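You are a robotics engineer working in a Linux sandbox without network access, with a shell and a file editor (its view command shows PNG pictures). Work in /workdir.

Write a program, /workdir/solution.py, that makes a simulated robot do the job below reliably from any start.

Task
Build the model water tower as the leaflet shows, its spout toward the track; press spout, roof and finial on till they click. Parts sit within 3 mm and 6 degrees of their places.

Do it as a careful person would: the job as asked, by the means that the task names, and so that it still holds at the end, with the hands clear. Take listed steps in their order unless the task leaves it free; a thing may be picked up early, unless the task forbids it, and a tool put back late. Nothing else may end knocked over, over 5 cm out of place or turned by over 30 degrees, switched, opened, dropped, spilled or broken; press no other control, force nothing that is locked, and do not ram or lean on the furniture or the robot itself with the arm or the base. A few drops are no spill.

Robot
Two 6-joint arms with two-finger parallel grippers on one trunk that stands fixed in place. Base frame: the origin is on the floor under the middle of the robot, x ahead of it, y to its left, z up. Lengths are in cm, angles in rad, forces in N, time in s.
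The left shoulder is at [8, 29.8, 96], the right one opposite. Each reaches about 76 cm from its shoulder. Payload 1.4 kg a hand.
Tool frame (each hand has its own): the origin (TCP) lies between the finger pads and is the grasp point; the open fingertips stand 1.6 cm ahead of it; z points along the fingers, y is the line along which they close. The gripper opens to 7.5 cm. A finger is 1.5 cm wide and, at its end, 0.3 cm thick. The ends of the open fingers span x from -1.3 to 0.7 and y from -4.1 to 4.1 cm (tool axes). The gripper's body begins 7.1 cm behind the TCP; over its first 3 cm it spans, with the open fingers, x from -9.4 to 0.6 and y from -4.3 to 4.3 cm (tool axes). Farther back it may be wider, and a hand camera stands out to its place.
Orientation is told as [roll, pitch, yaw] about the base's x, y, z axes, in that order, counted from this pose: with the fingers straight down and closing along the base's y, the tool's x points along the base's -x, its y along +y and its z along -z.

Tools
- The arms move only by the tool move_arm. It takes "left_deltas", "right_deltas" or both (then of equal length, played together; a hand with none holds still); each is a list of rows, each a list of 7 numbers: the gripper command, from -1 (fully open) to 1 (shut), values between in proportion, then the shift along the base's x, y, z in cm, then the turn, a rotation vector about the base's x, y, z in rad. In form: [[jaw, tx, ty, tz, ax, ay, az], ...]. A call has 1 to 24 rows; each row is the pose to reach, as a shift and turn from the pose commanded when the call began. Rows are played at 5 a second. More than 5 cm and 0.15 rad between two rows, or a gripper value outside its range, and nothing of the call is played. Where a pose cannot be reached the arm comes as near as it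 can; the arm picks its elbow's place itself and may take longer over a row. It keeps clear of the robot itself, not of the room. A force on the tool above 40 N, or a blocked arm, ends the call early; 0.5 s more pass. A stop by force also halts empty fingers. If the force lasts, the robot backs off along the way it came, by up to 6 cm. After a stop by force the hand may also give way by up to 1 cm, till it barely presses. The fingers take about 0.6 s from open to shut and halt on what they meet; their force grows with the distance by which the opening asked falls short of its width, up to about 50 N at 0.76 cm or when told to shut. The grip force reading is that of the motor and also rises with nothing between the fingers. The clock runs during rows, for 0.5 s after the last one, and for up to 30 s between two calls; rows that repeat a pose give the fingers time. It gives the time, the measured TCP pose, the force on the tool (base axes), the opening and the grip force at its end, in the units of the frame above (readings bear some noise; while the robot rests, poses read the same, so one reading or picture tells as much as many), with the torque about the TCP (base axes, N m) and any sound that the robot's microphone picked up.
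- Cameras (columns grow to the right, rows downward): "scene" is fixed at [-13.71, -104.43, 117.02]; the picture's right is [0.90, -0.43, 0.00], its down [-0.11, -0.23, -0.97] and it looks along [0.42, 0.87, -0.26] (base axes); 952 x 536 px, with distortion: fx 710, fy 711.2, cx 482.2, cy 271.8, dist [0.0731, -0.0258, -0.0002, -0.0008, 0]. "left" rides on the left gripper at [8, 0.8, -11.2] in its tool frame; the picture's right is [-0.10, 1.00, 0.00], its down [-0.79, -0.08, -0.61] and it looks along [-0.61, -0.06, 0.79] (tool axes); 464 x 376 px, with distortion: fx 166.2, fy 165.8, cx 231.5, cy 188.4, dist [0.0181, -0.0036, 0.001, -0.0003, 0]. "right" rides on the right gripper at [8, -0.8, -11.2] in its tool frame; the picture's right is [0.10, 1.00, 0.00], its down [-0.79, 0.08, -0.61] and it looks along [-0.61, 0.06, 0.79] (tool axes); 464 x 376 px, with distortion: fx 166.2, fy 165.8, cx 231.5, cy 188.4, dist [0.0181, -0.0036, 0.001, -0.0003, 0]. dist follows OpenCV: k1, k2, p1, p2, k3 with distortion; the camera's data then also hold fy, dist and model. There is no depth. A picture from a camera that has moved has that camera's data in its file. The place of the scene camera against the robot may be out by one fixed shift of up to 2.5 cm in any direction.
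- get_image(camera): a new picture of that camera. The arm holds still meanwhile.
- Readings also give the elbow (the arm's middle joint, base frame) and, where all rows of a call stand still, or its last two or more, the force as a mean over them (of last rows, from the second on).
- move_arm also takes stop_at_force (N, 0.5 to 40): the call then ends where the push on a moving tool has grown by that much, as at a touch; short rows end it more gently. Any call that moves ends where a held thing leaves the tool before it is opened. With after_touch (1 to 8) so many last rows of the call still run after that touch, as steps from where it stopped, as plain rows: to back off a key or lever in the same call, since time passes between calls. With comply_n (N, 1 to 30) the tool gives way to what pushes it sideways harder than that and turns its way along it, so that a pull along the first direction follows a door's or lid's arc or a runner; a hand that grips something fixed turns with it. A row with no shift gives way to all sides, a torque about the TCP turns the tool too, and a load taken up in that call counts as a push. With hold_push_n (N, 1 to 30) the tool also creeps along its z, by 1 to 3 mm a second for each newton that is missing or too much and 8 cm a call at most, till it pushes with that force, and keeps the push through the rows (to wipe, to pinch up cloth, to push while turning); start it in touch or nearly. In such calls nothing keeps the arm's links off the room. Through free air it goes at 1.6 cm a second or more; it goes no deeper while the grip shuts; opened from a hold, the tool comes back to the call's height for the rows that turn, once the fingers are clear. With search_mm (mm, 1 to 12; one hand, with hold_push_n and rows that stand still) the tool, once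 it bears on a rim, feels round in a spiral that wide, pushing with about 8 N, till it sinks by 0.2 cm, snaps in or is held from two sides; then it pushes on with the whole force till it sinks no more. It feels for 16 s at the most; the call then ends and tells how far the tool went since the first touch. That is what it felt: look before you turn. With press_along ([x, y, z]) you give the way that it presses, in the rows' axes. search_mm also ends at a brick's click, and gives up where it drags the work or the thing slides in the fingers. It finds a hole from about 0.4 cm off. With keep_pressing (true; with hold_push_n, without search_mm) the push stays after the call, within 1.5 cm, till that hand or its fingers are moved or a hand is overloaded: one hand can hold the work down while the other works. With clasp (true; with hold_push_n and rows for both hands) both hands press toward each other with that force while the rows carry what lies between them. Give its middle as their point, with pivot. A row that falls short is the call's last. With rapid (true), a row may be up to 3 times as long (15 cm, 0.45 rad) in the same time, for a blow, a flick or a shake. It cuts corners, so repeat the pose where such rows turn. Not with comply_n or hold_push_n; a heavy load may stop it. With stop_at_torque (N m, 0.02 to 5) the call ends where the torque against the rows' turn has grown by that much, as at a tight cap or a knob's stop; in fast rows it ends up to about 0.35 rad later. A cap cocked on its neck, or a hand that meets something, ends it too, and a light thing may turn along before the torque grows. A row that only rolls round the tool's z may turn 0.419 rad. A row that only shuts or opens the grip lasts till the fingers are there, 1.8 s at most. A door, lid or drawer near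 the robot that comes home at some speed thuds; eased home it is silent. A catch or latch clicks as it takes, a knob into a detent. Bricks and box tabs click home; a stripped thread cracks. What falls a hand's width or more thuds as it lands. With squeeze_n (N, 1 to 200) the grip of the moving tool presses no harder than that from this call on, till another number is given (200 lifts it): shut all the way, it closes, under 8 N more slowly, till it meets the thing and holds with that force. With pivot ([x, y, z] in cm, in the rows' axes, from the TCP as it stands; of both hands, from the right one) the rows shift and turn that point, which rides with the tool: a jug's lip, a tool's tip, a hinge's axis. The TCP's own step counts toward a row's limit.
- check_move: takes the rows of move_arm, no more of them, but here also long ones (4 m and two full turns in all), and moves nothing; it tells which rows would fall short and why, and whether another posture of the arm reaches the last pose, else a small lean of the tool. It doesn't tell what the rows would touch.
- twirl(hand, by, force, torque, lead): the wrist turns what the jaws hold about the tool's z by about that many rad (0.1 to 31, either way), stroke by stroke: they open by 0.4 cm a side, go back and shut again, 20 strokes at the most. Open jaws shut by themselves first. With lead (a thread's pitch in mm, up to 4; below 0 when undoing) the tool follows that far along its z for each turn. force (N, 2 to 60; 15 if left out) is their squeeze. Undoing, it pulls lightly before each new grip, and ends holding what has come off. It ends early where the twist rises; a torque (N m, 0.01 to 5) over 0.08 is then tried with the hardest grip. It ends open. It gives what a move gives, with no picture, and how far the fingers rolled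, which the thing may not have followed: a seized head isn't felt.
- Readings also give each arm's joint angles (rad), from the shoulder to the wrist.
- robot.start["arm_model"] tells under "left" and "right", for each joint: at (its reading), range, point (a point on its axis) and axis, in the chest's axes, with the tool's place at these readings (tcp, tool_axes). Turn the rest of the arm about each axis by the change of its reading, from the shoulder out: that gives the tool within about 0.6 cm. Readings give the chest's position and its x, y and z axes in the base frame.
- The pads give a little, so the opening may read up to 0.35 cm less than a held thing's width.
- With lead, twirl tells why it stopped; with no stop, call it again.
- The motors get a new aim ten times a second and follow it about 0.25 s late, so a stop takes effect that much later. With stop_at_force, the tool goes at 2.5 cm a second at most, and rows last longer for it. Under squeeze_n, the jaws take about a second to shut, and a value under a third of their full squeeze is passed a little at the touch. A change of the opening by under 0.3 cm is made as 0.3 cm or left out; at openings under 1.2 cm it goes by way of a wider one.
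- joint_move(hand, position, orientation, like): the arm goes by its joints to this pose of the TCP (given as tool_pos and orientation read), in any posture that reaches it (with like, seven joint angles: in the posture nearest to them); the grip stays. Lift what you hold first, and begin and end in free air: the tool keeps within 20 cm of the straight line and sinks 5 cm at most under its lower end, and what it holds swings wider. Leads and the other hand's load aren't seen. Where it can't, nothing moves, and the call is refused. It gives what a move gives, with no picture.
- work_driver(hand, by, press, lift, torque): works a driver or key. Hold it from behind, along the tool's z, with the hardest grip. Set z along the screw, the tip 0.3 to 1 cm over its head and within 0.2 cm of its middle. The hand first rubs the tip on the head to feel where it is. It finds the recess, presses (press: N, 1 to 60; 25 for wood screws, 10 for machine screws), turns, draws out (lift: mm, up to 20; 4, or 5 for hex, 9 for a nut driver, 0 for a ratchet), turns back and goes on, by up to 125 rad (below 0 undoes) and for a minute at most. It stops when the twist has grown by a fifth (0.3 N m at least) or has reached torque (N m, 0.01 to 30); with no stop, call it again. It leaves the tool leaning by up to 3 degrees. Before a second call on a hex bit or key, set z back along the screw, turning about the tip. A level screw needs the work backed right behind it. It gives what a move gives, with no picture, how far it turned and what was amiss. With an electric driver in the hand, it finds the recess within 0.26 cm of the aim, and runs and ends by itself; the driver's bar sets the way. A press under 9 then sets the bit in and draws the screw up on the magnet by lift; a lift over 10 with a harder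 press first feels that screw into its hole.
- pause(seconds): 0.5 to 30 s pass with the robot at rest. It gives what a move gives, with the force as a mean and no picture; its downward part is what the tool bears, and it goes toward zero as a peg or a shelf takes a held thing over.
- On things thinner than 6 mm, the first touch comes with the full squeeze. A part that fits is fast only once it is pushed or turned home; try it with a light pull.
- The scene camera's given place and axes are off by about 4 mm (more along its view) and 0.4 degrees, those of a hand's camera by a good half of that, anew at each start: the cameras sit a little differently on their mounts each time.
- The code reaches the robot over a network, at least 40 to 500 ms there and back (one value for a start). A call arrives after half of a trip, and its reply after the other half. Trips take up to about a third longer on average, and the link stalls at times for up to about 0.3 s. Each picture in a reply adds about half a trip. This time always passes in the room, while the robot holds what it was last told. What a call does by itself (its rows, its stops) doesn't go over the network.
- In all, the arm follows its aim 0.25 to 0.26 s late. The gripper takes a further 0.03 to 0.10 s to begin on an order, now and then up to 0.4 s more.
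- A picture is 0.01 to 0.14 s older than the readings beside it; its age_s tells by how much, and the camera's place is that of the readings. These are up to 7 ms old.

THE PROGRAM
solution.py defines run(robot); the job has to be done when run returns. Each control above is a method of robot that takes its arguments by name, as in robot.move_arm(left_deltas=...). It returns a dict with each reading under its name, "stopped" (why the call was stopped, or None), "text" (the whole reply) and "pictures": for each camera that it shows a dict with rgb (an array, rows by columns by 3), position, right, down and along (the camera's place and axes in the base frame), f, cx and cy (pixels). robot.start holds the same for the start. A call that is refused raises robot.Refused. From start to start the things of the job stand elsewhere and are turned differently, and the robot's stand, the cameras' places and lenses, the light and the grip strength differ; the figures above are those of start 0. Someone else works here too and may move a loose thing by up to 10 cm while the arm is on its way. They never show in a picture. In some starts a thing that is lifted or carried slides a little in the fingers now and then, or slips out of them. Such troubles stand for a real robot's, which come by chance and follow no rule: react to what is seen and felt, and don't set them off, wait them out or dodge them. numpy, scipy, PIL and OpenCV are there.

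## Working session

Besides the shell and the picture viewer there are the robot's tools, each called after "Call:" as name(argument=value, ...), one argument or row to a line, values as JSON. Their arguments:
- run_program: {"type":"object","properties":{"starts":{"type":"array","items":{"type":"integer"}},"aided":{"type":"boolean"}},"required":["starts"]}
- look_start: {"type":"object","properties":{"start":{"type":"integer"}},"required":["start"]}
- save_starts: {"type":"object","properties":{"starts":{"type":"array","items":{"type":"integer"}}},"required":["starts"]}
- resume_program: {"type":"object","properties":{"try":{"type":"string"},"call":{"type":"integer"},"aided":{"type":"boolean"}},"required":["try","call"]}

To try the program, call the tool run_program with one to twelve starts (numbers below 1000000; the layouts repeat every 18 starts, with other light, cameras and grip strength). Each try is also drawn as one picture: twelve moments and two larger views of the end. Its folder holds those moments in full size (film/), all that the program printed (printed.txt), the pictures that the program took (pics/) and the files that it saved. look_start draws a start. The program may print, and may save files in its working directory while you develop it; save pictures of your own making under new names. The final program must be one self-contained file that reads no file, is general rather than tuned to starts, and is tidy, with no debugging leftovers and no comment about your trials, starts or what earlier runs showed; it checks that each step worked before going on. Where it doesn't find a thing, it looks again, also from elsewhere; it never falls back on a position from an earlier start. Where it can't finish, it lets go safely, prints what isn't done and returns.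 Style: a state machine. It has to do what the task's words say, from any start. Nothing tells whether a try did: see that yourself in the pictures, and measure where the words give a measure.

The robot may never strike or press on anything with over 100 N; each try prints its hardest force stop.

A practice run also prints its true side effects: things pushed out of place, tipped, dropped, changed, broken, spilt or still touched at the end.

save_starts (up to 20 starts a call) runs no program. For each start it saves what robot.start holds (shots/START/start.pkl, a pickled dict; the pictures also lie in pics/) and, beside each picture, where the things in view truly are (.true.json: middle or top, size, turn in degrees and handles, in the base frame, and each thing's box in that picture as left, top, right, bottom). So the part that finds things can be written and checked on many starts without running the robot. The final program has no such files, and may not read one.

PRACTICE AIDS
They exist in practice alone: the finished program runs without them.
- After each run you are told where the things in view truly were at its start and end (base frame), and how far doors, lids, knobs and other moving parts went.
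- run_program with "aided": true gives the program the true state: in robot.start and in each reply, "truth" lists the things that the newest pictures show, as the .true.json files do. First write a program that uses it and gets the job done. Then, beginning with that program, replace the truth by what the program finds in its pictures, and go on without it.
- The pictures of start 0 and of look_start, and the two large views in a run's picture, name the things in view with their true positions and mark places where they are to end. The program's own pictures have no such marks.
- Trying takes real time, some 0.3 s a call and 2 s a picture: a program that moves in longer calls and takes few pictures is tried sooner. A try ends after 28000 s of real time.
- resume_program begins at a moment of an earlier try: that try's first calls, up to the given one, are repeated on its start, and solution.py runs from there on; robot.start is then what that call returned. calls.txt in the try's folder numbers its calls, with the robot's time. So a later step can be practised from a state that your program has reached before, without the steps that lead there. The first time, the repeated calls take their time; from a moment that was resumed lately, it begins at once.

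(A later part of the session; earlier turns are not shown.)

```bash
cd /workdir; cat src/e_world.py src/f_move.py
```

```text
from d_parts import *


class Trouble(Exception):
    """A step did not go as planned; the state machine decides what comes next."""


# ----------------------------------------------------------------------------
# An arm: its readings, its commands, and where it truly is
# ----------------------------------------------------------------------------
OFFSETS, BASE, PLAY, MOUNT = (slice(i, i + 6) for i in range(0, 24, 6))
JOINT_PLAY = np.array([0.0022, 0.0015, 0.0015, 0.002, 0.003, 0.003])


class Arm:
    """The readings come from the motors. error holds the estimate of what lies between them and the truth:
    joint offsets, a nudge of the arm's foot, the joints' play since the last move, and a nudge of the camera."""

    def __init__(self, robot, name, first):
        start = robot.start
        self.robot, self.name, self.slot = robot, name, np.arange(first, first + 24)
        self.side = 1 if name == "left" else -1
        chest = pose(np.array(start["chest axes"]).T, start["chest position"])
        self.kin = Kinematics(start["arm_model"][name], chest)
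        self.foot = pose(None, self.kin.points[0])
        self.error = np.zeros(24)
        self.load, self.opening = None, OPEN
        self.sent = pose(from_rpy(start[name + "_orientation"]), start[name + "_tool_pos"])
        self.mount = inv(self.sent) @ View(start["pictures"][name]).T
        self.take(start)

    def take(self, reply):
        reading = {key[len(self.name) + 1:]: value for key, value in reply.items() if key.startswith(self.name)}
        self.width, self.force = reading["grip_width"], np.array(reading["force"])
        self.q = np.array(reading["joint angles"])[REAL_JOINTS]
        self.reads(pose(from_rpy(reading["orientation"]), reading["tool_pos"]))

    def reads(self, T):
        q = self.kin.inverse(T)
        self.read, self.q = T, self.q if np.isnan(q).any() else q
        self.refresh()

    def refresh(self):
        self.base = nudged(self.foot, self.error[BASE]) @ inv(self.foot)
        self.tool = self.chain(self.q + self.error[PLAY])[2]
        self.camera = self.tool @ nudged(self.mount, self.error[MOUNT])

    def chain(self, q):
        """The true places of the joints' points and axes and of the tool when the joints read q."""
        points, axes, T = self.kin.chain(q + self.error[OFFSETS])
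        return apply(self.base, points), axes @ self.base[:3, :3].T, self.base @ T

    def joints(self, T, slack=0.0):
        """What the joints must read for the tool to be truly at T; None where that leaves less slack."""
        q = self.kin.inverse(inv(self.base) @ T) - self.error[OFFSETS]
        return q if self.kin.slack(q) >= slack else None

    def slack(self, T):
        return self.kin.slack(self.kin.inverse(inv(self.base) @ T) - self.error[OFFSETS])

    def rates(self, point):
        """How the errors nudge a frame at point that rides on the tool."""
        points, axes, _ = self.chain(self.q)
        joints = np.vstack([np.cross(axes, point - points).T, axes.T])
        return np.hstack([joints, carry(point - self.foot[:3, 3]), joints, np.zeros((6, 6))])

    def play(self, poses, **options):
        """Sends poses (as the motors should read them) as rows; gives the last reply."""
        jaw = float(np.clip(1 - 2 * self.opening / OPEN, -1, 1))
        for i in range(0, len(poses), 24):
            rows = [[jaw] + gap(self.sent, T).tolist() for T in poses[i:i + 24]]
            reply = self.robot.move_arm(**{self.name + "_deltas": rows}, **options)
            self.take(reply)
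            self.sent = poses[i:i + 24][-1]
            if reply["stopped"] or "hold_push_n" in options:
                self.sent = self.read
                break
        return reply

    def photograph(self):
        picture = self.robot.get_image(camera=self.name)["pictures"][self.name]
        view = View(picture)
        self.reads(view.T @ inv(self.mount))
        view.arm, view.q, view.width, view.T = self, self.q, self.width, self.camera
        return view


# ----------------------------------------------------------------------------
# The world: one Kalman filter over both arms' errors and all bodies' poses
# ----------------------------------------------------------------------------
class Body:
    """One thing. T is its pose in the room, or in the tool's frame while an arm holds it; None until it is found."""

    def __init__(self, part, first):
        self.part, self.shape, self.name = part, part.shape, part.name
        self.slot = np.arange(first, first + 6)
        self.T, self.holder = None, None

    @property
    def pose(self):
        return self.holder.tool @ self.T if self.holder else self.T

    @property
    def centre(self):
        return apply(self.pose, self.shape.centre)


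class World:
    def __init__(self, robot):
        self.rng = np.random.default_rng(0)
        self.arms = [Arm(robot, "left", 0), Arm(robot, "right", 24)]
        kit = [FOOTING, TRESTLE_RACK, TANK_RACK, LEAFLET, CASING, BENT, BENT, PLATFORM, SPOUT, TANK, ROOF, FINIAL,
               LADDER]
        self.bodies = [Body(part, 48 + 6 * i) for i, part in enumerate(kit)]
        self.cov = np.zeros((48 + 6 * len(kit),) * 2)
        for arm in self.arms:
            sigma = np.r_[0.015, 0.015, 0.02, 0.05, 0.04, 0.04, [1.2] * 3, [0.003] * 3, JOINT_PLAY,
                          [0.22] * 3, [0.003] * 3]
            self.cov[arm.slot, arm.slot] = sigma ** 2
            self.correct(self.tool_rates(arm, arm.tool[:3, 3]), np.diag([2.5] * 3 + [0] * 3), np.zeros(6))

    def other(self, arm):
        return self.arms[arm is self.arms[0]]

    def known(self, but=()):
        return [body for body in self.bodies if body.T is not None and body not in but]

    # -- the filter
    def tool_rates(self, arm, point):
        H = np.zeros((6, len(self.cov)))
        H[:, arm.slot] = arm.rates(point)
        return H

    def camera_rates(self, arm, point):
        H = self.tool_rates(arm, point)
        H[:, arm.slot[MOUNT]] = carry(point - arm.camera[:3, 3]) @ turned(arm.tool[:3, :3])
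        return H

    def body_rates(self, body, point):
        H = self.tool_rates(body.holder, point) if body.holder else np.zeros((6, len(self.cov)))
        H[:, body.slot] = carry(point - body.pose[:3, 3]) @ turned(body.holder.tool[:3, :3] if body.holder else np.eye(3))
        return H

    def correct(self, H, info, pull):
        """Takes in evidence whose cost is 0.5 z' info z - pull' z, where z is H times the state's correction."""
        PH = self.cov @ H.T
        gain = PH @ np.linalg.inv(np.eye(6) + info @ H @ PH)
        change = gain @ pull
        self.cov -= gain @ info @ PH.T
        self.cov = (self.cov + self.cov.T) / 2
        for arm in self.arms:
            arm.error += change[arm.slot]
            arm.refresh()
        for body in self.known():
            body.T = nudged(body.T, change[body.slot])

    def rewrite(self, slot, H, noise):
        """The errors in slot become H times the state, plus noise."""
        rows = H @ self.cov
        corner = rows @ H.T + noise
        self.cov[slot, :], self.cov[:, slot] = rows, rows.T
        self.cov[np.ix_(slot, slot)] = corner

    def moved(self, arm, strain=1.0):
        """After a move the joints sit anew in their play, which a load on the tool widens."""
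        arm.error[PLAY] = 0
        arm.refresh()
        self.rewrite(arm.slot[PLAY], np.zeros((6, len(self.cov))), np.diag(JOINT_PLAY * strain) ** 2)
        self.cov[arm.slot[OFFSETS], arm.slot[OFFSETS]] += 0.0003 ** 2

    def loosen(self, bodies, cov, about=None):
        """The bodies may have moved together by a nudge with this spread (about the first, in its parent's axes)."""
        about = apply(bodies[0].T, bodies[0].shape.centre) if about is None else about
        G = np.zeros((len(self.cov), 6))
        for body in bodies:
            G[body.slot] = carry(body.T[:3, 3] - about)
            if body.part.round:
                G[body.slot[3:]] -= np.outer(body.T[:3, 2], body.T[:3, 2]) @ G[body.slot[3:]]
        self.cov += G @ cov @ G.T

    def put(self, body, T, cov, holder=None):
        """Starts the body's estimate afresh."""
        if body.holder:
            body.holder.load = None
        body.T, body.holder = T, holder
        if holder:
            holder.load = body
        self.rewrite(body.slot, np.zeros((6, len(self.cov))), 0)
        self.loosen([body], cov)

    def let_go(self, body):
        self.rewrite(body.slot, self.body_rates(body, body.pose[:3, 3]), 0)
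        body.T, body.holder.load, body.holder = body.pose, None, None

    def tie(self, body, base, T, cov):
        """Takes in that the body lies at the pose T within the spread cov, as seen from base (None: the room)."""
        point = body.pose[:3, 3]
        H = self.body_rates(body, point) - (self.body_rates(base, point) if base else 0)
        info = np.linalg.inv(cov)
        self.correct(H, info, info @ gap(body.pose, T))

    def doubt(self, body, base, point):
        """The covariance of the body's nudge about point, as seen from base."""
        H = self.body_rates(body, point) - self.body_rates(base, point)
        return H @ self.cov @ H.T

    # -- pictures
    def hands(self, viewer):
        """The grippers as things that hide others: shape, pose, and how much to allow around them."""
        return [(hand_shape(round(arm.width, 1), arm is not viewer), arm.tool, 0.12 if arm is viewer else 0.3)
                for arm in self.arms]

    def scene(self, but=()):
        return [(body.shape, body.pose) for body in self.known(but)]

    def absorb(self, view, H, fit, prior):
        """Takes in a fit, less sharp than it claims: edges are found with a bias, which tells most in depth."""
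        points = apply(fit.T, fit.edges.local)
        middle, uv = points.mean(0), view.project(points)
        ray = middle - view.T[:3, 3]
        pixel, size = norm(ray) / view.focal[0], 2 * math.sqrt(uv.var(0).sum())
        floor = spread(0.09 * pixel, 0.25 / size)
        floor[:3, :3] += np.outer(ray, ray) * (0.3 / size) ** 2
        A = carry(fit.T[:3, 3] - middle)
        soften = np.linalg.inv(np.eye(6) + fit.info @ A @ floor @ A.T)
        self.correct(H, soften @ fit.info, soften @ (fit.pull + fit.info @ gap(prior, fit.T)))

    def measure_fingers(self, view):
        arm = view.arm
        H = self.tool_rates(arm, arm.tool[:3, 3]) - self.camera_rates(arm, arm.tool[:3, 3])
        view.T = arm.camera
        fit = Fit(view, hand_shape(arm.width), arm.tool, H @ self.cov @ H.T, [], [], self.rng)
        if fit.match > 0.7:
            self.absorb(view, H, fit, arm.tool)
        return fit.match > 0.7

    def measure(self, view, body, leeway=None):
        """Fits the body to the view and takes the fit in if it is good. Where it is not, and leeway is given,
        tries whether the body has moved by that much. Gives the fit; its good tells whether it was taken."""
        arm, T = view.arm, body.pose
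        view.T = arm.camera
        H = self.body_rates(body, T[:3, 3]) - self.camera_rates(arm, T[:3, 3])
        surroundings = self.scene([body]), self.hands(arm), self.rng
        pixel = norm(body.centre - view.T[:3, 3]) / view.focal[0]
        cov = H @ self.cov @ H.T + spread(0.25 * pixel, 0.25 * pixel / body.shape.radius)
        fit = Fit(view, body.shape, T, cov, *surroundings)
        fit.good = fit.count > 8 and fit.match > 0.42 and fit.surprise < 25
        if leeway is not None and fit.count > 8 and (not fit.good or fit.match < 0.6):
            A = carry(T[:3, 3] - body.centre) @ turned(body.holder.tool[:3, :3] if body.holder else np.eye(3))
            wide = Fit(view, body.shape, T, cov + A @ leeway @ A.T, *surroundings)
            if wide.count > 10 and wide.match > max(0.5, fit.match + 0.12 * fit.good):
                self.loosen([body], leeway)
                fit, wide.good = wide, True
        if fit.good:
            self.absorb(view, H, fit, T)
        return fit

    def look(self, arm, focus=(), leeway=None):
        """A picture by the arm's camera, fitted to the landmarks and the bodies in focus; gives the latter's fits."""
        view = arm.photograph()
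        landmarks = [body for body in self.bodies[:3] if body.T is not None and body not in focus]
        for body in sorted(landmarks, key=lambda b: norm(b.centre - view.T[:3, 3]))[:2]:
            self.measure(view, body, spread([0.3, 0.3, 0.01], [0.001, 0.001, 0.04]))
        return {body: self.measure(view, body, leeway) for body in focus if body.T is not None}
from e_world import *
from scipy.sparse.csgraph import dijkstra
from scipy.spatial.distance import cdist

# ----------------------------------------------------------------------------
# Keeping clear, and getting from one pose to another
# ----------------------------------------------------------------------------
ROBOT_PLATE = Shape(9).box((-20, 18.5), 84, (74, 85.5), BLACK, 0).done()
LINK_RADII = np.array([4.4] * 6 + [4.2] * 6 + [3.8, 3.6, 4.1, 3.5])


def link_spheres(points, axes, T, wrist_in_tool):
    """The middles of spheres that cover the upper arm, the forearm and the wrist."""
    shoulder, elbow, pitch = points[1:4]
    crook = elbow + 4.5 * np.cross(unit(pitch - elbow), axes[1])
    wrist = apply(T, wrist_in_tool)
    return np.vstack([np.linspace(shoulder, elbow, 6), np.linspace(crook, pitch, 6), wrist, (wrist + pitch) / 2,
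                      wrist - 5.6 * axes[4], (wrist + pitch) / 2 - 4 * axes[4]])


class Room:
    """What one arm has to keep clear of. With partner, that includes the other arm where it now stands."""

    def __init__(self, world, arm, but=(), partner=True):
        other = world.other(arm)
        self.arm, self.wall = arm, world.wall
        self.things = [(ROBOT_PLATE, np.eye(4))] + [(b.shape, b.pose) for b in world.known(but)
                                                    if not b.holder or (partner and b.holder is other)]
        self.spheres = np.zeros((0, 3))
        if partner:
            self.add_arm(other, other.q, other.width)

    def add_arm(self, other, q, width):
        points, axes, T = other.chain(q)
        self.spheres = link_spheres(points, axes, T, other.kin.wrist_in_tool)
        self.things.append((hand_shape(round(width, 1), True), T))
        return self

    def clearance(self, q, width, load=None):
        """The least distance of the arm at the joint readings q from anything; load is a part and its grip."""
        joints, axes, T = self.arm.chain(q)
        links = link_spheres(joints, axes, T, self.arm.kin.wrist_in_tool)
        local, radii = HAND_POINTS + np.outer(HAND_SIDES * width / 2, Y), HAND_RADII
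        if load:
            local = np.vstack([local, apply(load[1], load[0].skin[::2])])
            radii = np.pad(radii, (0, len(local) - len(radii)), constant_values=0.1)
        hand = apply(T, local)
        points, radii = np.vstack([hand, links[3:]]), np.r_[radii, LINK_RADII[3:]]
        least = min((points[:, 2] - radii).min() - TABLE_Z, self.wall - (points[:, 1] + radii).max())
        low, high = points.min(0) - 7, points.max(0) + 7
        for shape, place in self.things:
            middle = apply(place, shape.centre)
            if (middle + shape.radius > low).all() and (middle - shape.radius < high).all():
                least = min(least, (shape.distance(place, points) - radii).min())
        least = min(least, (cdist(hand[::3], links[:10]) - LINK_RADII[:10]).min() + 1)
        if len(self.spheres):
            least = min(least, (cdist(points, self.spheres) - radii[:, None] - LINK_RADII).min() - 0.5)
        return float(least)

    def path(self, start, goal, width, load, rng):
        """Joint readings from start to goal, between which straight runs of the joints keep clear; else None."""
        arm, weight = self.arm, np.array([40, 35, 30, 22, 18, 10])
        ends = np.array([start, goal])
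        room = np.array([self.clearance(q, width, load) for q in ends])
        checked = {}

        def free(q):
            key = tuple(q.round(3))
            if key not in checked:
                away = np.linalg.norm((ends - q) * weight, axis=1)
                need = min(2.2, (np.minimum(0.6 * room, room - 0.1) + 0.12 * away).min())
                checked[key] = self.clearance(q, width, load) >= need
            return checked[key]

        def open_way(a, b):
            n = math.ceil(norm((b - a) * weight) / 1.5) + 1
            return all(free(q) for q in np.linspace(a, b, n + 1)[1:-1][rng.permutation(n - 1)])

        nodes, shut = [start, goal], set()
        tools = [arm.chain(q)[2] for q in ends]
        for effort in (0, 30, 150):
            vias = [shifted(T, up * Z - back * T[:3, 2]) for T in tools
                    for up, back in ((4, 0), (0, 4), (0, 9), (9, 0), (6, 6), (16, 0), (14, 8))] if not effort else []
            for _ in range(effort):
                T = arm.chain(start + (goal - start) * rng.uniform(-0.1, 1.1, 6))[2]
                vias.append(nudged(T, rng.normal(size=6) * [6, 6, 6, 0.3, 0.3, 0.4] + [-4, 0, 10, 0, 0, 0]))
            nodes += [q for q in (arm.joints(T, 0.03) for T in vias) if q is not None and free(q)]
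            cost = cdist(nodes * weight, nodes * weight) + 6
            for _ in range(200):
                for i, j in shut:
                    cost[i, j] = cost[j, i] = 0
                before = dijkstra(cost, indices=0, return_predecessors=True)[1]
                if before[1] < 0:
                    break
                route = [1]
                while route[0]:
                    route.insert(0, before[route[0]])
                blocked = next(((i, j) for i, j in zip(route, route[1:]) if not open_way(nodes[i], nodes[j])), None)
                if blocked is None:
                    return [nodes[i] for i in route]
                shut.add(blocked)


def eased(at_share, fastest=4.0):
    """Poses along at_share(0..1), slow at both ends and with no step too long for a row."""
    n = 1
    while True:
        s = np.arange(n + 1) / n
        poses = [at_share(share) for share in 0.3 * s + 0.7 * s * s * (3 - 2 * s)]
        steps = np.array([gap(a, b) for a, b in zip(poses, poses[1:])])
        over = max(np.linalg.norm(steps[:, :3], axis=1).max() / fastest, np.linalg.norm(steps[:, 3:], axis=1).max() / 0.135)
        if over <= 1:
            return poses[1:]
        n = max(n + 1, int(n * over * 0.9))


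class Mover(World):
    """The world with the moves that go through free air."""

    def __init__(self, robot):
        super().__init__(robot)
        self.wall = max(47.0, self.arms[0].tool[1, 3] + 8)

    def send(self, arm, poses, **options):
        reply = arm.play(poses, **options)
        self.moved(arm)
        if reply["stopped"] and not options:
            raise Trouble("the %s arm was stopped: %s" % (arm.name, reply["stopped"]))
        return reply

    def command(self, arm, T):
        """The pose that the motors should read for the tool to be truly at T."""
        q = arm.joints(T, -0.02)
        if q is None:
            raise Trouble("the %s arm cannot reach there" % arm.name)
        return arm.kin.forward(q)

    def straight(self, arm, T, fastest=1.0):
        start, goal = arm.sent, self.command(arm, T)
        self.send(arm, eased(lambda s: between(start, goal, s), fastest))

    def set_jaws(self, arm, opening, **options):
        arm.opening = min(opening, OPEN)
        return self.send(arm, [arm.sent] * 3, **options)

    def load_of(self, arm):
        return (arm.load.part, arm.load.T) if arm.load else None

    def travel(self, arm, T, opening=None):
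        """Takes the tool to T along a clear way; the other arm steps aside if it must."""
        goal, load, other = arm.joints(T, -0.02), self.load_of(arm), self.other(arm)
        if goal is None:
            raise Trouble("the %s arm cannot reach there" % arm.name)
        width = max(arm.width, opening or 0)
        for last in (False, True):
            room = Room(self, arm)
            hemmed = room.clearance(goal, width, load) < min(1.0, Room(self, arm, partner=False).clearance(goal, width, load) - 0.01)
            route = None if hemmed and not last else room.path(arm.q, goal, width, load, self.rng)
            if route is not None or last or other.load:
                break
            self.park(other)
        if route is None:
            raise Trouble("no clear way for the %s arm" % arm.name)
        for a, b in zip(route, route[1:]):
            if b is route[-1] and opening is not None:
                arm.opening = min(opening, OPEN)
            self.send(arm, eased(lambda s: arm.kin.forward(a + (b - a) * s), 3.0 if load else 4.0))
        miss = gap(arm.read, arm.sent)
        if norm(miss[:3]) > 1.5 or norm(miss[3:]) > 0.06:
            arm.sent = arm.read
            raise Trouble("the %s arm fell short" % arm.name)

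    def park(self, arm):
        T = pose(HAND_DOWN, [29, 31 * arm.side, 100])
        if norm(gap(arm.tool, T)) > 2:
            self.travel(arm, T)

    # -- looking from the side
    def sight_lines(self, eye, bodies, point, hands):
        """The share of each body's edges near point that eye can see."""
        shares = []
        for body in bodies:
            points = apply(body.pose, body.shape.points)
            near = np.linalg.norm(points - point, axis=1)
            points = points[near < np.sort(near)[len(near) // 2] + 0.5]
            points = points[::len(points) // 40 + 1]
            rays, reach = unit(points - eye), np.linalg.norm(points - eye, axis=1)
            shown = body.shape.cast(body.pose, eye, rays)[0] > reach - 0.15
            free = shown.copy()
            for shape, T in self.scene([body]) + hands:
                free &= shape.cast(T, eye, rays, 0.1)[0] > reach - 0.3
            shares.append(free.sum() / max(shown.sum(), 1))
        return shares

    def viewpoint(self, arm, bodies, point, across=(), room=None):
        """A tool pose from which the arm's camera sees the bodies near point, from a direction unlike those across."""
        room = room or Room(self, arm)
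        other, options = self.other(arm), []
        mount = nudged(arm.mount, arm.error[MOUNT])
        for azimuth in np.arange(0, 2 * np.pi, np.pi / 10):
            for rise in (0.3, 0.55, 0.85):
                ray = -np.array([math.cos(azimuth) * math.cos(rise), math.sin(azimuth) * math.cos(rise), math.sin(rise)])
                novel = min([math.sin(min(angle(ray, a), 1.2)) for a in across] or [1])
                for reach in (16, 20, 25, 32):
                    for roll in np.arange(0, 2 * np.pi, np.pi / 4):
                        options.append((novel / reach * (1 - 0.2 * rise), ray, reach, roll))
        options.sort(key=lambda option: -option[0])
        best, best_score, tried = None, 0.0, set()
        for merit, ray, reach, roll in options:
            if merit <= best_score or len(tried) > 60:
                break
            R = rot(ray * roll) @ turn_onto(unit([0, -0.42, 1]), ray)
            T = pose(R, point - ray * reach) @ inv(mount)
            q = None if (tuple(ray), reach) in tried else arm.joints(T, 0.06)
            if q is None or room.clearance(q, OPEN) < 2.0:
                continue
            tried.add((tuple(ray), reach))
            hands = [(hand_shape(OPEN), T), (hand_shape(round(other.width, 1), True), other.tool)]
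            score = merit * (0.05 + np.prod(self.sight_lines(point - ray * reach, bodies, point, hands)) ** (1 / len(bodies))) / 1.05
            if score > best_score:
                best, best_score = T, score
        return best
```

```bash
cd /workdir; cat src/g_grasp.py src/i_hands.py solution.py dev/harness.py dev/ov.py dev/mock.py tt.py
```

```text
from f_move import *

# ----------------------------------------------------------------------------
# Which hand takes a part how, and where it must be set down on the way to change the grip
# ----------------------------------------------------------------------------
STAND_OFF = 3.5


class Grips:
    """All ways to hold a part: the tool's poses in the part's frame, with their widths and their costs."""

    def __init__(self, part):
        found = []
        for rank, (point, axis, width) in enumerate(part.pinches):
            for closing in [X if axis is None else axis] + ([-axis] if len(part.twins) == 1 else []):
                for lean in np.radians(np.arange(-120, 121, 6)):
                    fingers = rot(closing * lean) @ -Z
                    for depth, extra in ((0.6, 0.0), (1.2, 0.6)):
                        T = pose(tool_axes(closing, fingers), point - depth * fingers)
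                        if hand_shape(width + 0.3).distance(T, part.skin).min() > 0.04:
                            found.append((T, width, extra + 0.3 * rank))
        self.T, self.width, self.cost = (np.array(column) for column in zip(*found))


grips_of = lru_cache(maxsize=None)(Grips)
HAND_CORNERS = hand_shape(3.0, True).vertices


class Spot:
    """A pose T at which a part is taken or left; entry is the shift by which it comes and goes.

    cost[arm, grip, twin] starts as a hopeful guess and is made exact, where needed, by verify.
    """

    def __init__(self, world, body, T, entry, rooms, toll=0.0):
        self.world, self.T, self.entry, self.rooms, self.toll = world, T, np.array(entry, float), rooms, toll
        self.grips, self.twins = grips_of(body.part), np.array(body.part.twins)
        self.tools = tools = T @ self.twins[None] @ self.grips.T[:, None]
        backed, raised = tools.copy(), tools.copy()
        backed[..., :3, 3] -= STAND_OFF * tools[..., :3, 2]
        raised[..., :3, 3] += self.entry
        lowest = (tools[..., 2, :3] @ HAND_CORNERS.T).min(-1) + tools[..., 2, 3]
        lean = np.arccos(np.clip(-tools[..., 2, 2], -1, 1))
        self.cost = np.full((2,) + lean.shape, np.inf)
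        above = lowest > TABLE_Z + 0.1
        for cost, arm in zip(self.cost, world.arms):
            slack = arm.slack(np.stack([tools[above], backed[above], raised[above]])).min(0)
            cost[above] = np.where(slack > 0.05, 0.6 * lean[above] ** 2 + 5 * np.maximum(0.28 - slack, 0), np.inf)
        self.openings = {}

    def verify(self, index):
        """Checks the hand against what stands around, and picks how far it opens there."""
        arm, room, T = self.world.arms[index[0]], self.rooms[index[0]], self.tools[index[1:]]
        width, best = self.grips.width[index[1]], (np.inf, None)
        for margin, extra in ((0.85, 0.0), (0.5, 0.5), (0.3, 1.5)):
            opening = min(width + 2 * margin, OPEN)
            clear = room.clearance(arm.joints(T), opening)
            if clear > 0.08 and extra < best[0]:
                further = [(shifted(T, -s * STAND_OFF * T[:3, 2]), opening) for s in (0.5, 1)]
                clear = min([clear] + [room.clearance(arm.joints(P), w) for P, w in further + [(shifted(T, self.entry), width)]])
                if clear > 0.08:
                    best = min(best, (extra + 2.5 * max(0.7 - clear, 0), opening))
            if clear < -1 or best[0] <= extra:
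                break
        self.cost[index] += best[0]
        self.openings[index] = best[1]


class Hold:
    """One hand's grip on a part at a spot."""

    def __init__(self, spot, index):
        self.spot, self.index = spot, index
        self.arm, self.twin = spot.world.arms[index[0]], spot.twins[index[2]]
        self.grip, self.width = spot.grips.T[index[1]], spot.grips.width[index[1]]
        self.tool, self.opening = spot.tools[index[1:]], spot.openings.get(index)


def cheapest_route(source, stations, target, legs):
    """Holds (take, leave, take, leave, ...) that bring a part from source to target in so many carries; else None."""
    spots = [source] + stations + [target]
    best = np.array([spot.cost.min(-1).ravel() for spot in spots])
    tolls, grip_cost = np.array([spot.toll for spot in stations]), np.tile(source.grips.cost, 2)
    for _ in range(2500):
        held, trail = best[0] + grip_cost, []
        for _ in range(legs - 1):
            arriving = held + best[1:-1]
            leaving = (arriving.min(1) + tolls)[:, None] + best[1:-1] + grip_cost
            held = leaving.min(0)
            trail.append((arriving.argmin(1), leaving.argmin(0)))
        node = int((held + best[-1]).argmin())
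        total = held[node] + best[-1, node]
        if total == np.inf:
            return None, total
        steps = [(len(spots) - 1, node)]
        for came_by, came_from in trail[::-1]:
            station = came_from[node]
            steps += [(station + 1, node), (station + 1, came_by[station])]
            node = came_by[station]
        holds, settled = [], True
        for i, node in [(0, node)] + steps[::-1]:
            index = divmod(int(node), len(source.grips.T))
            index += (int(spots[i].cost[index].argmin()),)
            if settled and index not in spots[i].openings:
                spots[i].verify(index)
                best[i, node], settled = spots[i].cost[index[:2]].min(), False
            holds.append((spots[i], index))
        if settled:
            return [Hold(*hold) for hold in holds], total
    return None, np.inf
from g_grasp import *

# ----------------------------------------------------------------------------
# Taking a part, and fitting it
# ----------------------------------------------------------------------------
BUMPED = spread([0.5, 0.5, 0.2], [0.08, 0.08, 0.12])
SLIPPED = spread([0.3, 0.08, 0.3], [0.03, 0.15, 0.03])


def backed(T, distance):
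    return shifted(T, -distance * T[:3, 2])


class Hands(Mover):
    def adjust(self, arm, T, approach=None):
        """Corrects the command by what the tool still lacks of T. With approach it comes in from that side and
        takes up the joints' play always the same way, so that equal commands give equal places."""
        goal = nudged(arm.sent, gap(arm.tool, T))
        rows = eased(lambda s: between(arm.sent, goal, s), 0.6)
        if approach is not None:
            above = shifted(goal, approach)
            aside = arm.kin.forward(arm.kin.inverse(above) + [0.007, 0, 0, 0, 0.008, 0.008])
            rows = eased(lambda s: between(arm.sent, aside, s), 1.0) + [aside, above, between(above, goal, 0.6), goal]
        self.send(arm, rows + [goal])

    def take(self, body, hold):
        arm = hold.arm

        def grasp():
            return body.pose @ hold.twin @ hold.grip

        self.travel(arm, backed(grasp(), STAND_OFF), hold.opening)
        if not self.look(arm, [body], BUMPED)[body].good:
            raise Trouble("the %s is not where it was" % body.name)
        self.straight(arm, backed(grasp(), 1.3))
        self.look(arm, [body], BUMPED)
        for _ in range(3):
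            self.adjust(arm, grasp())
            self.look(arm, [body])
            print("  grasp error", gap(arm.tool, grasp()))
            if norm(gap(arm.tool, grasp())[:3]) < 0.1:
                break
        held = inv(arm.tool) @ body.pose
        closing = (hold.twin @ hold.grip)[:3, 1]
        centred = pose(turn_onto(held[:3, :3] @ closing, Y)) @ held
        centred[1, 3] -= apply(centred @ hold.twin, hold.grip[:3, 3])[1]
        reply = self.set_jaws(arm, 0, squeeze_n=25)
        print("  shut", arm.width, hold.width, reply[arm.name + "_grasp_force"], arm.force)
        self.put(body, centred, spread([0.12, 0.05, 0.12], [0.02, 0.04, 0.02]), arm)
        start = arm.sent
        self.send(arm, eased(lambda s: shifted(start, s * hold.spot.entry), 0.5))
        self.look(arm, [body], SLIPPED)

    def watch(self, arm, body, base, point):
        """Brings the other arm's camera to where it sees the joint from the side."""
        other = self.other(arm)
        T = self.viewpoint(other, [body, base], point, [point - arm.camera[:3, 3]])
        if T is not None:
            self.travel(other, T, OPEN)

    def look_both(self, arm, bodies, leeway=None):
        self.look(self.other(arm), bodies, leeway)
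        return self.look(arm, bodies, leeway)
import sys; sys.path.insert(0,'/workdir/dev')
from harness import *
def run(robot):
    rec=Rec(robot); w=Hands(rec); L,R=w.arms
    lay=pickle.load(open('/workdir/dev/lay4.pkl','rb'))
    for b,k in zip(w.bodies,['f','a','t',None,'c','b1','b2','p','s','k','o','n','l']):
        if k: w.put(b,lay[k],spread([.2,.2,.03],[.002,.002,.01]) if k in 'fat' else spread(.15,.03))
    F=w.bodies[0]
    w.put(w.bodies[3],at(59.4,-7.9,72,np.radians(-86)),spread(.1,.01))
    for a in w.arms:
        print(w.measure_fingers(a.photograph()),a.error[MOUNT])
    for a in w.arms:
        for az,dy in ((0,0),(0.5,6),(-0.5,-6)):
            w.travel(a,pose(rot(Z*az)@HAND_DOWN,[36,(12 if a is L else -26)+dy,91]))
            w.look(a,w.bodies[7:12] if a is L else w.bodies[4:7]+w.bodies[12:],BUMPED)
            print(a.error[:12])
    checkpoint(w,rec)
    b=w.bodies[4]
    rooms=[Room(w,a,[b],False) for a in w.arms]
    r,c=cheapest_route(Spot(w,b,b.T,(0,0,2.5),rooms),[],Spot(w,b,F.T@at(z=-.8),(0,0,2.5),rooms),1)
    arm=r[0].arm
    w.take(b,r[0])
    tool=lambda h: F.pose@at(z=h)@r[1].twin@inv(r[0].twin)@inv(b.T)
    w.travel(arm,tool(2.0))
    w.watch(arm,b,F,F.pose[:3,3]+Z*.5)
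    w.look_both(arm,[b],SLIPPED)
    checkpoint((w,r),rec)
    for h in (0.8,0.4,0.4,0.4,0.4):
        w.adjust(arm,tool(h),Z*0.4); w.look_both(arm,[b],SLIPPED)
        print('err',gap(arm.tool,tool(h)),'part',gap(F.pose@at(z=h)@r[1].twin@inv(r[0].twin),b.pose),np.sqrt(np.diag(w.doubt(b,F,b.pose[:3,3]))),arm.force)
    s0=arm.sent
    for d in (0.4,0.8,1.2,1.5,1.8):
        w.send(arm,[shifted(s0,-Z*(d-.2)),shifted(s0,-Z*d)]); w.loosen([b],spread(.05,.01)); w.look_both(arm,[b],SLIPPED)
        print('down',d,gap(F.pose@r[1].twin@inv(r[0].twin),b.pose),arm.force,gap(arm.sent,arm.read)[:3])
    w.send(arm,[shifted(s0,-Z*1.3)]); w.set_jaws(arm,r[1].opening); w.let_go(b); w.loosen([b],spread(.1,.03))
    w.straight(arm,backed(arm.tool,3.5)); w.look_both(arm,[b],BUMPED)
    print('end',gap(F.pose@r[1].twin@inv(r[0].twin),b.pose))
    checkpoint(w,rec)
"""dev harness: logging, overlays, checkpoints"""
import sys,pickle,os,time,glob; sys.path.insert(0,'/workdir/src')
from i_hands import *
import e_world
np.set_printoptions(precision=3,suppress=True,linewidth=200)
class Rec:
    def __init__(s,r,n=0): s._r=r; s.start=r.start; s.n=n
    def __getstate__(s): return dict(n=s.n)
    def __getattr__(s,name):
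        if name.startswith('_'): raise AttributeError(name)
        f=getattr(s._r,name)
        def g(**kw):
            r=f(**kw); s.n+=1; s.last=r
            t=r.get('text','')
            for line in t.split('\n'):
                if any(w in line.lower() for w in ('sound','click','thud','heard')) or (r.get('stopped') and ':' not in line[:25]): print('   #%d TEXT'%s.n,line)
            return r
        return g
SHOTS=[]
_look=World.look
def overlay(view,fits,bodies,px=330):
    pts=np.vstack([apply(b.pose,b.shape.vertices) for b in bodies[:1]]); uv=view.project(pts)
    m=(uv.max(0)+uv.min(0))/2; h=int(min(150,(uv.max(0)-uv.min(0)).max()*.6+14)); sc=px/(2*h)
    M=np.array([[-sc,0,px/2+sc*m[0]],[0,-sc,px/2+sc*m[1]]])
    im=cv2.warpAffine(view.rgb.astype(np.uint8),M,(px,px),flags=cv2.INTER_CUBIC); raw=im.copy()
    for b,f in fits.items():
        if not hasattr(f,'edges'): continue
        for uv,t in zip(view.project(apply(f.T,f.edges.local))@M[:,:2].T+M[:,2],f.trust): cv2.circle(im,tuple(int(v) for v in np.rint(uv*16)),14,(0,255,0) if t>0.5 else (255,255,0) if t>.2 else (255,0,255),-1,cv2.LINE_AA,4)
    return im,raw
def look(self,arm,focus=(),leeway=None):
    keep=[]; ph=arm.photograph
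    arm.photograph=lambda: keep.append(ph()) or keep[-1]
    fits=_look(self,arm,focus,leeway); del arm.photograph
    n=arm.robot.n; v=keep[0]; v.T=arm.camera
    print('   #%d look %s'%(n,arm.name[0]),' '.join('%s[%s m%.2f n%.0f s%.0f]'%(b.name,'ok' if f.good else 'BAD',f.match,f.count,getattr(f,'surprise',0)) for b,f in fits.items()))
    if focus:
        im,raw=overlay(v,fits,list(fits)); cv2.putText(im,'%d%s'%(n,arm.name[0]),(4,18),0,0.6,(255,255,0),2)
        os.makedirs('o',exist_ok=True); cv2.imwrite('o/%04d.jpg'%n,np.hstack([im,raw])[...,::-1],[1,92])
    with open('views.pkl','ab') as f: pickle.dump(dict(n=n,hand=arm.name,rgb=v.rgb.astype(np.uint8),lens=(v.focal,v.middle,v.dist),T=v.T,tools=[(a.tool,a.width) for a in self.arms],q=arm.q,poses=[b.pose for b in self.bodies],held=[b.holder and b.holder.name for b in self.bodies],focus=[self.bodies.index(b) for b in focus]),f)
    return fits
World.look=look
import d_parts
PARTS={p.name:p for p in vars(d_parts).values() if isinstance(p,Part)}
class Pk(pickle.Pickler):
    def persistent_id(s,o):
        if isinstance(o,Part): return ('p',o.name)
        if isinstance(o,Shape):
            for p in PARTS.values():
                if p.shape is o: return ('s',p.name)
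class Up(pickle.Unpickler):
    def persistent_load(s,i): return PARTS[i[1]] if i[0]=='p' else PARTS[i[1]].shape
def checkpoint(obj,rec,tag=''):
    with open('ck%04d.pkl'%rec.n,'wb') as f: Pk(f).dump(obj)
    print('== checkpoint',rec.n,tag)
def restore(path,robot):
    w=Up(open(path,'rb')).load(); world=w if isinstance(w,World) else w[0]
    rec=world.arms[0].robot; rec._r=robot; rec.start=robot.start
    return w
import sys,glob,cv2,numpy as np
d=sorted(glob.glob('/workdir/runs/%03d_*'%int(sys.argv[1])))[0]; a,b=int(sys.argv[2]),int(sys.argv[3]); raw=len(sys.argv)>4
ims=[cv2.imread(f) for f in sorted(glob.glob(d+'/o/*.jpg')) if a<=int(f[-8:-4])<=b]
if not raw: ims=[i[:,:i.shape[1]//2] for i in ims]
c=3 if raw else 6
while len(ims)%c: ims.append(ims[0]*0)
cv2.imwrite('/workdir/m.png',np.vstack([np.hstack(ims[i:i+c]) for i in range(0,len(ims),c)]))
"""kinematic stand-in for planning tests"""
import sys,pickle,json,time; sys.path.insert(0,'/workdir/src')
from g_grasp import *
np.set_printoptions(precision=2,suppress=True,linewidth=200)
TRUE={'water tower footing':'footing','trestle parts rack':'trestle rack','tank parts rack':'tank rack','frost casing':'frost casing','trestle bent':'bent','tank platform':'platform','water tank':'tank','tank roof':'roof','roof finial':'finial','water spout':'spout','tower ladder':'ladder','water tower leaflet':'leaflet'}
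class Mock:
    def __init__(s,n): s.start=pickle.load(open(f'/workdir/shots/{n}/start.pkl','rb'))
def truths(n):
    th={}
    for c in ['scene','left','right']:
        for t in json.load(open(f'/workdir/shots/{n}/pics/000_{c}.true.json'))['things']: th[(t['name'],tuple(t['centre']))]=t
    return list(th.values())
def fill(w,things,rng):
    for t in things:
        b=next(b for b in w.bodies if b.name==TRUE[t['name']] and b.T is None)
        R=rot(Z*np.radians(t['yaw']))
        if t['tilt']>45:
            if b.part is SPOUT: R=rot(Z*rng.uniform(0,7))@rot(Y*np.pi/2*rng.choice([-1,1]))
            else: R=rot(Z*rng.uniform(0,7))@rot(X*np.pi/2)
        c=np.array(t['centre'])
        if b.part is LEAFLET: c=c+R@[0,-1,0]
        if 0<t['tilt']<45:
            best=None
            for a in np.arange(0,6.28,.3):
                T=pose(rot(np.radians(t['tilt'])*np.array([np.cos(a),np.sin(a),0]))@R); T[:3,3]=c-T[:3,:3]@b.shape.centre
                rack=[x for x in things if x['name']=='tank parts rack'][0]; TR=at(*rack['centre'][:2],72,np.radians(rack['yaw']))
                p=apply(T,b.part.skin); d=np.minimum(TANK_RACK.shape.distance(TR,p),p[:,2]-72).min()
                if best is None or d>best[0]: best=(d,T)
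            R=best[1][:3,:3]
        w.put(b,pose(R,c-R@b.shape.centre),spread(.1,.01))
    if w.bodies[3].T is None:
        f=w.bodies[0].centre; w.put(w.bodies[3],at(max(f[0]+12,62),f[1],72,-np.pi/2),spread(.1,.01))
    w.wall=w.bodies[2].T[1,3]+31
def why(room,q,width,load=None):
    arm=room.arm; joints,axes,T=arm.chain(q); links=link_spheres(joints,axes,T,arm.kin.wrist_in_tool)
    hand=apply(T,HAND_POINTS+np.outer(HAND_SIDES*width/2,Y)); pts=np.vstack([hand,links[3:]]); rad=np.r_[HAND_RADII,LINK_RADII[3:]]
    r=[('table',(pts[:,2]-rad).min()-72),('wall',room.wall-(pts[:,1]+rad).max()),('self',(cdist(hand[::3],links[:10])-LINK_RADII[:10]).min()+1)]
    for i,(s,P) in enumerate(room.things):
        d=s.distance(P,pts)-rad; r.append(('%d%s@%s'%(i,np.round(s.high-s.low,1),np.round(apply(inv(T),pts[d.argmin()]),1)),d.min()))
    return [(n,round(float(d),2)) for n,d in sorted(r,key=lambda x:x[1])[:2]]
import json,pickle,glob,sys
import numpy as np
for s in map(int,sys.argv[1:]):
    th={}
    for c in ['scene','left','right']:
        for t in json.load(open(f'shots/{s}/pics/000_{c}.true.json'))['things']:
            th[(t['name'],tuple(t['centre']))]=t
    d=pickle.load(open(f'shots/{s}/start.pkl','rb'))
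    print('---',s,d['left_tool_pos'],d['right_tool_pos'],np.round(d['pictures']['scene']['position'],1),d['chest position'], d['pictures']['left']['f'])
    for k in sorted(th):
        t=th[k]; print('   ',t['name'],t['centre'],t['size'],t['yaw'],t['tilt'],t['foot_top_z'])
```

View /workdir/start0/pics/000_scene.png

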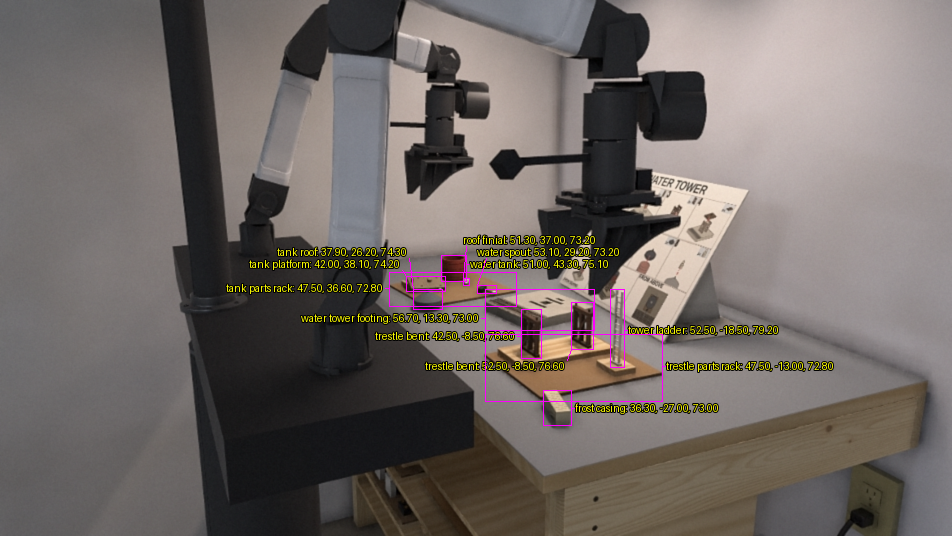

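```bash
cd /workdir; ls pics runs/007_start4 runs/006_start4 runs/005_start4 | head -80; cat runs/007_start4/printed.txt | tail -70; python tt.py 4; cat dev/ex.py
```

```text
pics:

runs/005_start4:
calls.txt
film
film.png
log.pkl
pics
printed.txt
solution.py

runs/006_start4:
calls.txt
film
film.png
log.pkl
pics
printed.txt
solution.py

runs/007_start4:
calls.txt
ck0014.pkl
ck0031.pkl
ck0066.pkl
film
film.png
o
pics
printed.txt
solution.py
views.pkl
True [ 0.157  0.195 -0.056 -0.    -0.     0.   ]
True [-0.113  0.178  0.142 -0.002 -0.     0.   ]
   #4 look l platform[ok m0.66 n102 s0] spout[ok m0.71 n28 s0] tank[ok m0.68 n50 s0] roof[ok m0.63 n74 s0] finial[ok m0.78 n27 s1]
[ 0.002 -0.007 -0.004 -0.036 -0.004  0.009 -0.934  0.142 -0.131 -0.    -0.    -0.   ]
   #6 look l platform[ok m0.68 n83 s1] spout[ok m0.67 n29 s1] tank[ok m0.67 n74 s0] roof[ok m0.71 n92 s0] finial[ok m0.83 n22 s0]
[ 0.001 -0.009 -0.001 -0.039 -0.004  0.006 -0.966  0.059 -0.1    0.    -0.     0.   ]
   #8 look l platform[ok m0.77 n162 s1] spout[ok m0.70 n38 s1] tank[ok m0.76 n124 s1] roof[ok m0.65 n74 s0] finial[ok m0.82 n16 s6]
[-0.002 -0.001 -0.001 -0.046 -0.006  0.003 -1.104  0.072  0.125  0.002 -0.001  0.   ]
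   #10 look r frost casing[ok m0.69 n25 s1] bent[ok m0.63 n86 s2] bent[ok m0.68 n86 s0] ladder[ok m0.46 n113 s2]
[ 0.     0.     0.     0.007  0.005  0.01   0.104  0.157  0.116 -0.     0.     0.   ]
   #12 look r frost casing[ok m0.71 n57 s0] bent[ok m0.67 n98 s0] bent[ok m0.65 n97 s0] ladder[ok m0.44 n161 s2]
[ 0.    -0.004  0.005  0.007  0.005  0.013  0.227  0.074  0.045 -0.    -0.     0.   ]
   #14 look r frost casing[ok m0.62 n40 s0] bent[ok m0.72 n76 s1] bent[ok m0.67 n85 s0] ladder[BAD m0.42 n98 s2]
[ 0.001 -0.004  0.005  0.007  0.003  0.012  0.254  0.048  0.037 -0.    -0.001  0.   ]
== checkpoint 14 
   #17 look r frost casing[ok m0.73 n45 s2]
   #19 look r frost casing[ok m0.66 n48 s2]
   #21 look r frost casing[ok m0.73 n53 s1]
  grasp error [-0.039 -0.015  0.038  0.002 -0.005  0.003]
  shut 1.94 2.0 25.9 [-1.7 -0.8 -0.1]
   #24 look r frost casing[ok m0.75 n50 s2]
   #30 look l frost casing[ok m0.82 n63 s9]
   #31 look r frost casing[ok m0.66 n55 s1]
== checkpoint 31 
   #33 look l frost casing[ok m0.70 n53 s4]
   #34 look r frost casing[ok m0.56 n55 s0]
err [ 0.081 -0.177 -0.109  0.001 -0.009 -0.007] part [-0.14   0.168  0.109 -0.001  0.009  0.007] [0.02  0.022 0.025 0.004 0.004 0.007] [-0.2  0.2  0.4]
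   #36 look l frost casing[ok m0.59 n65 s6]
   #37 look r frost casing[ok m0.62 n55 s1]
err [-0.065 -0.022 -0.032 -0.001  0.004 -0.005] part [ 0.089  0.028  0.032  0.001 -0.004  0.005] [0.017 0.02  0.022 0.004 0.004 0.006] [-0.5  0.   0.4]
   #39 look l frost casing[ok m0.62 n65 s6]
   #40 look r frost casing[ok m0.61 n55 s2]
err [-0.006  0.053  0.018 -0.001 -0.003 -0.01 ] part [-0.01  -0.048 -0.018  0.001  0.003  0.01 ] [0.016 0.018 0.02  0.003 0.003 0.006] [-1.2  0.5  2. ]
   #42 look l frost casing[ok m0.59 n52 s1]
   #43 look r frost casing[ok m0.57 n55 s1]
err [ 0.021 -0.055 -0.058 -0.003 -0.     0.   ] part [-0.022  0.073  0.058  0.003  0.    -0.   ] [0.015 0.017 0.02  0.003 0.003 0.005] [1.1 0.7 0.5]
   #45 look l frost casing[ok m0.59 n64 s4]
   #46 look r frost casing[ok m0.60 n55 s3]
err [ 0.06   0.021  0.05   0.004 -0.005 -0.003] part [-0.093 -0.044 -0.05  -0.004  0.005  0.003] [0.014 0.016 0.019 0.003 0.003 0.005] [-1.6 -1.2 -0.5]
   #48 look l frost casing[ok m0.60 n53 s2]
   #49 look r frost casing[ok m0.51 n56 s2]
down 0.4 [-0.047 -0.001 -0.019 -0.006  0.009  0.004] [3.  2.4 1.6] [-0.01   0.086  0.087]
   #51 look l frost casing[ok m0.58 n56 s4]
   #52 look r frost casing[ok m0.51 n57 s1]
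down 0.8 [-0.102  0.013 -0.141 -0.009  0.018  0.025] [2.  3.6 9.5] [-0.03   0.053  0.39 ]
   #54 look l frost casing[ok m0.64 n54 s2]
   #55 look r frost casing[ok m0.52 n46 s1]
down 1.2 [-0.1    0.041 -0.659 -0.007  0.024  0.043] [ 0.1 -0.2  6.5] [-0.027  0.063  0.286]
   #57 look l frost casing[ok m0.58 n51 s1]
   #58 look r frost casing[ok m0.52 n46 s1]
down 1.5 [-0.089  0.034 -0.854 -0.008  0.024  0.044] [-0.2 -0.3 10.1] [-0.019  0.021  0.382]
   #60 look l frost casing[ok m0.64 n49 s1]
   #61 look r frost casing[ok m0.53 n45 s1]
down 1.8 [-0.086  0.023 -0.912 -0.012  0.022  0.046] [-2.7 -1.2 18.5] [-0.051  0.02   0.601]
   #65 look l frost casing[ok m0.66 n64 s2]
   #66 look r frost casing[ok m0.61 n48 s5]
end [-0.018  0.055 -0.796  0.014  0.005  0.028]
== checkpoint 66 
--- 4 [32.58, 6.91, 94.25] [30.56, -24.99, 99.84] [ 21.9 -85.1 103.4] [-0.01, 0.01, 96.01] 166.2
    frost casing [43.3, -34.7, 76.1] [2.0, 2.0, 6.9] -96.0 0 [72.6, 79.5]
    roof finial [31.7, 24.3, 73.2] [1.3, 1.3, 2.3] 54.0 90 [72.5, 74.0]
    tank parts rack [41.2, 13.8, 72.8] [19.0, 22.0, 1.6] -98.0 0 [72.0, 73.6]
    tank platform [41.0, 25.0, 73.7] [5.8, 7.7, 1.7] -25.0 13 [72.0, 75.4]
    tank roof [30.8, 4.9, 74.2] [5.9, 5.9, 3.5] 4.0 13 [71.7, 76.7]
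    tower ladder [42.8, -38.4, 79.2] [2.0, 0.8, 12.8] -88.0 0 [72.8, 85.6]
    trestle bent [32.4, -28.9, 76.6] [5.2, 0.8, 7.6] -88.0 0 [72.8, 80.4]
    trestle bent [42.4, -28.4, 76.6] [5.2, 0.8, 7.6] -88.0 0 [72.8, 80.4]
    trestle parts rack [37.6, -33.1, 72.8] [19.0, 22.0, 1.6] -88.0 0 [72.0, 73.6]
    water spout [47.2, 15.8, 73.2] [1.2, 4.2, 3.3] -86.0 90 [72.6, 73.8]
    water tank [49.3, 25.1, 74.8] [5.6, 5.5, 5.0] 83.0 6 [72.0, 77.6]
    water tower footing [31.5, -9.4, 73.0] [15.0, 16.0, 2.0] -167.0 0 [72.0, 74.0]
    water tower leaflet [69.0, -7.2, 85.3] [42.0, 19.3, 26.5] -86.0 0 [72.0, 98.5]
"""exploration helpers"""
import sys,pickle,time; sys.path.insert(0,'/workdir/src')
from a_geom import *
np.set_printoptions(precision=3,suppress=True,linewidth=200)
class A:
    def __init__(s,robot,h,log):
        s.r,s.h,s.log=robot,h,log
        d=robot.start
        s.chest=pose(np.array(d['chest axes']).T,d['chest position'])
        am=d.get('arm_model') or pickle.load(open('/workdir/shots/0/start.pkl','rb'))['arm_model']
        s.k=Kinematics(am[h],s.chest)
        s.take(d); s.cmd=s.T.copy(); s.jaw=-1
    def take(s,r):
        s.last=r
        s.T=pose(from_rpy(r[s.h+'_orientation']),r[s.h+'_tool_pos']); s.q=np.array(r[s.h+'_joint angles'])[REAL_JOINTS]
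        s.F=np.array(r[s.h+'_force']); s.w=r[s.h+'_grip_width']
    def rows(s,Ts,**kw):
        for i in range(0,len(Ts),24):
            part=Ts[i:i+24]
            r=s.r.move_arm(**{s.h+'_deltas':[[float(s.jaw)]+[float(x) for x in gap(s.cmd,T)] for T in part]},**kw)
            s.take(r); s.cmd=part[-1].copy()
            if r['stopped']:
                print('stopped',r['stopped']); s.cmd=s.T.copy(); return r
        return r
    def line(s,T,step=4,**kw):
        g=gap(s.cmd,T); n=int(max(norm(g[:3])/step,norm(g[3:])/0.13))+1
        return s.rows([between(s.cmd,T,(i+1)/n) for i in range(n)],**kw)
    def via(s,T,zsafe=97):
        """up, across in joint space, down"""
        up=shifted(s.cmd,Z*max(0,zsafe-s.cmd[2,3])); ov=shifted(T,Z*max(0,zsafe-T[2,3]))
        while s.k.slack(up)<0.0 and up[2,3]>s.cmd[2,3]: up=shifted(up,-Z)
        while s.k.slack(ov)<0.0 and ov[2,3]>T[2,3]: ov=shifted(ov,-Z)
        Ts=[]
        def seg(A,B):
            g=gap(A,B); n=int(max(norm(g[:3])/4,norm(g[3:])/0.13))+1
            return [between(A,B,(i+1)/n) for i in range(n)]
        Ts+=seg(s.cmd,up)
        q0,q1=s.k.inverse(up),s.k.inverse(ov)
        n=2
        while True:
            P=[s.k.forward(q0+(q1-q0)*i/n) for i in range(n+1)]
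            G=np.array([gap(a,b) for a,b in zip(P,P[1:])])
            if np.linalg.norm(G[:,:3],axis=1).max()<4.3 and np.linalg.norm(G[:,3:],axis=1).max()<0.135: break
            n+=1
        Ts+=P[1:]+seg(ov,T)
        return s.rows(Ts)
    def pic(s,tag='',cam=None):
        r=s.r.get_image(camera=cam or s.h); p=r['pictures'][cam or s.h]
        s.log.append(dict(tag=tag,hand=s.h,cam=cam or s.h,pic=p,q=s.q,T=s.T,cmd=s.cmd,w=s.w,truth=r.get('truth')))
        return p
def tilted(az,tilt,roll=0):
    return rot(Z*az)@rot(-Y*tilt)@HAND_DOWN@rot(Z*roll)
def save(log,name='log.pkl'): pickle.dump(log,open(name,'wb'))
```

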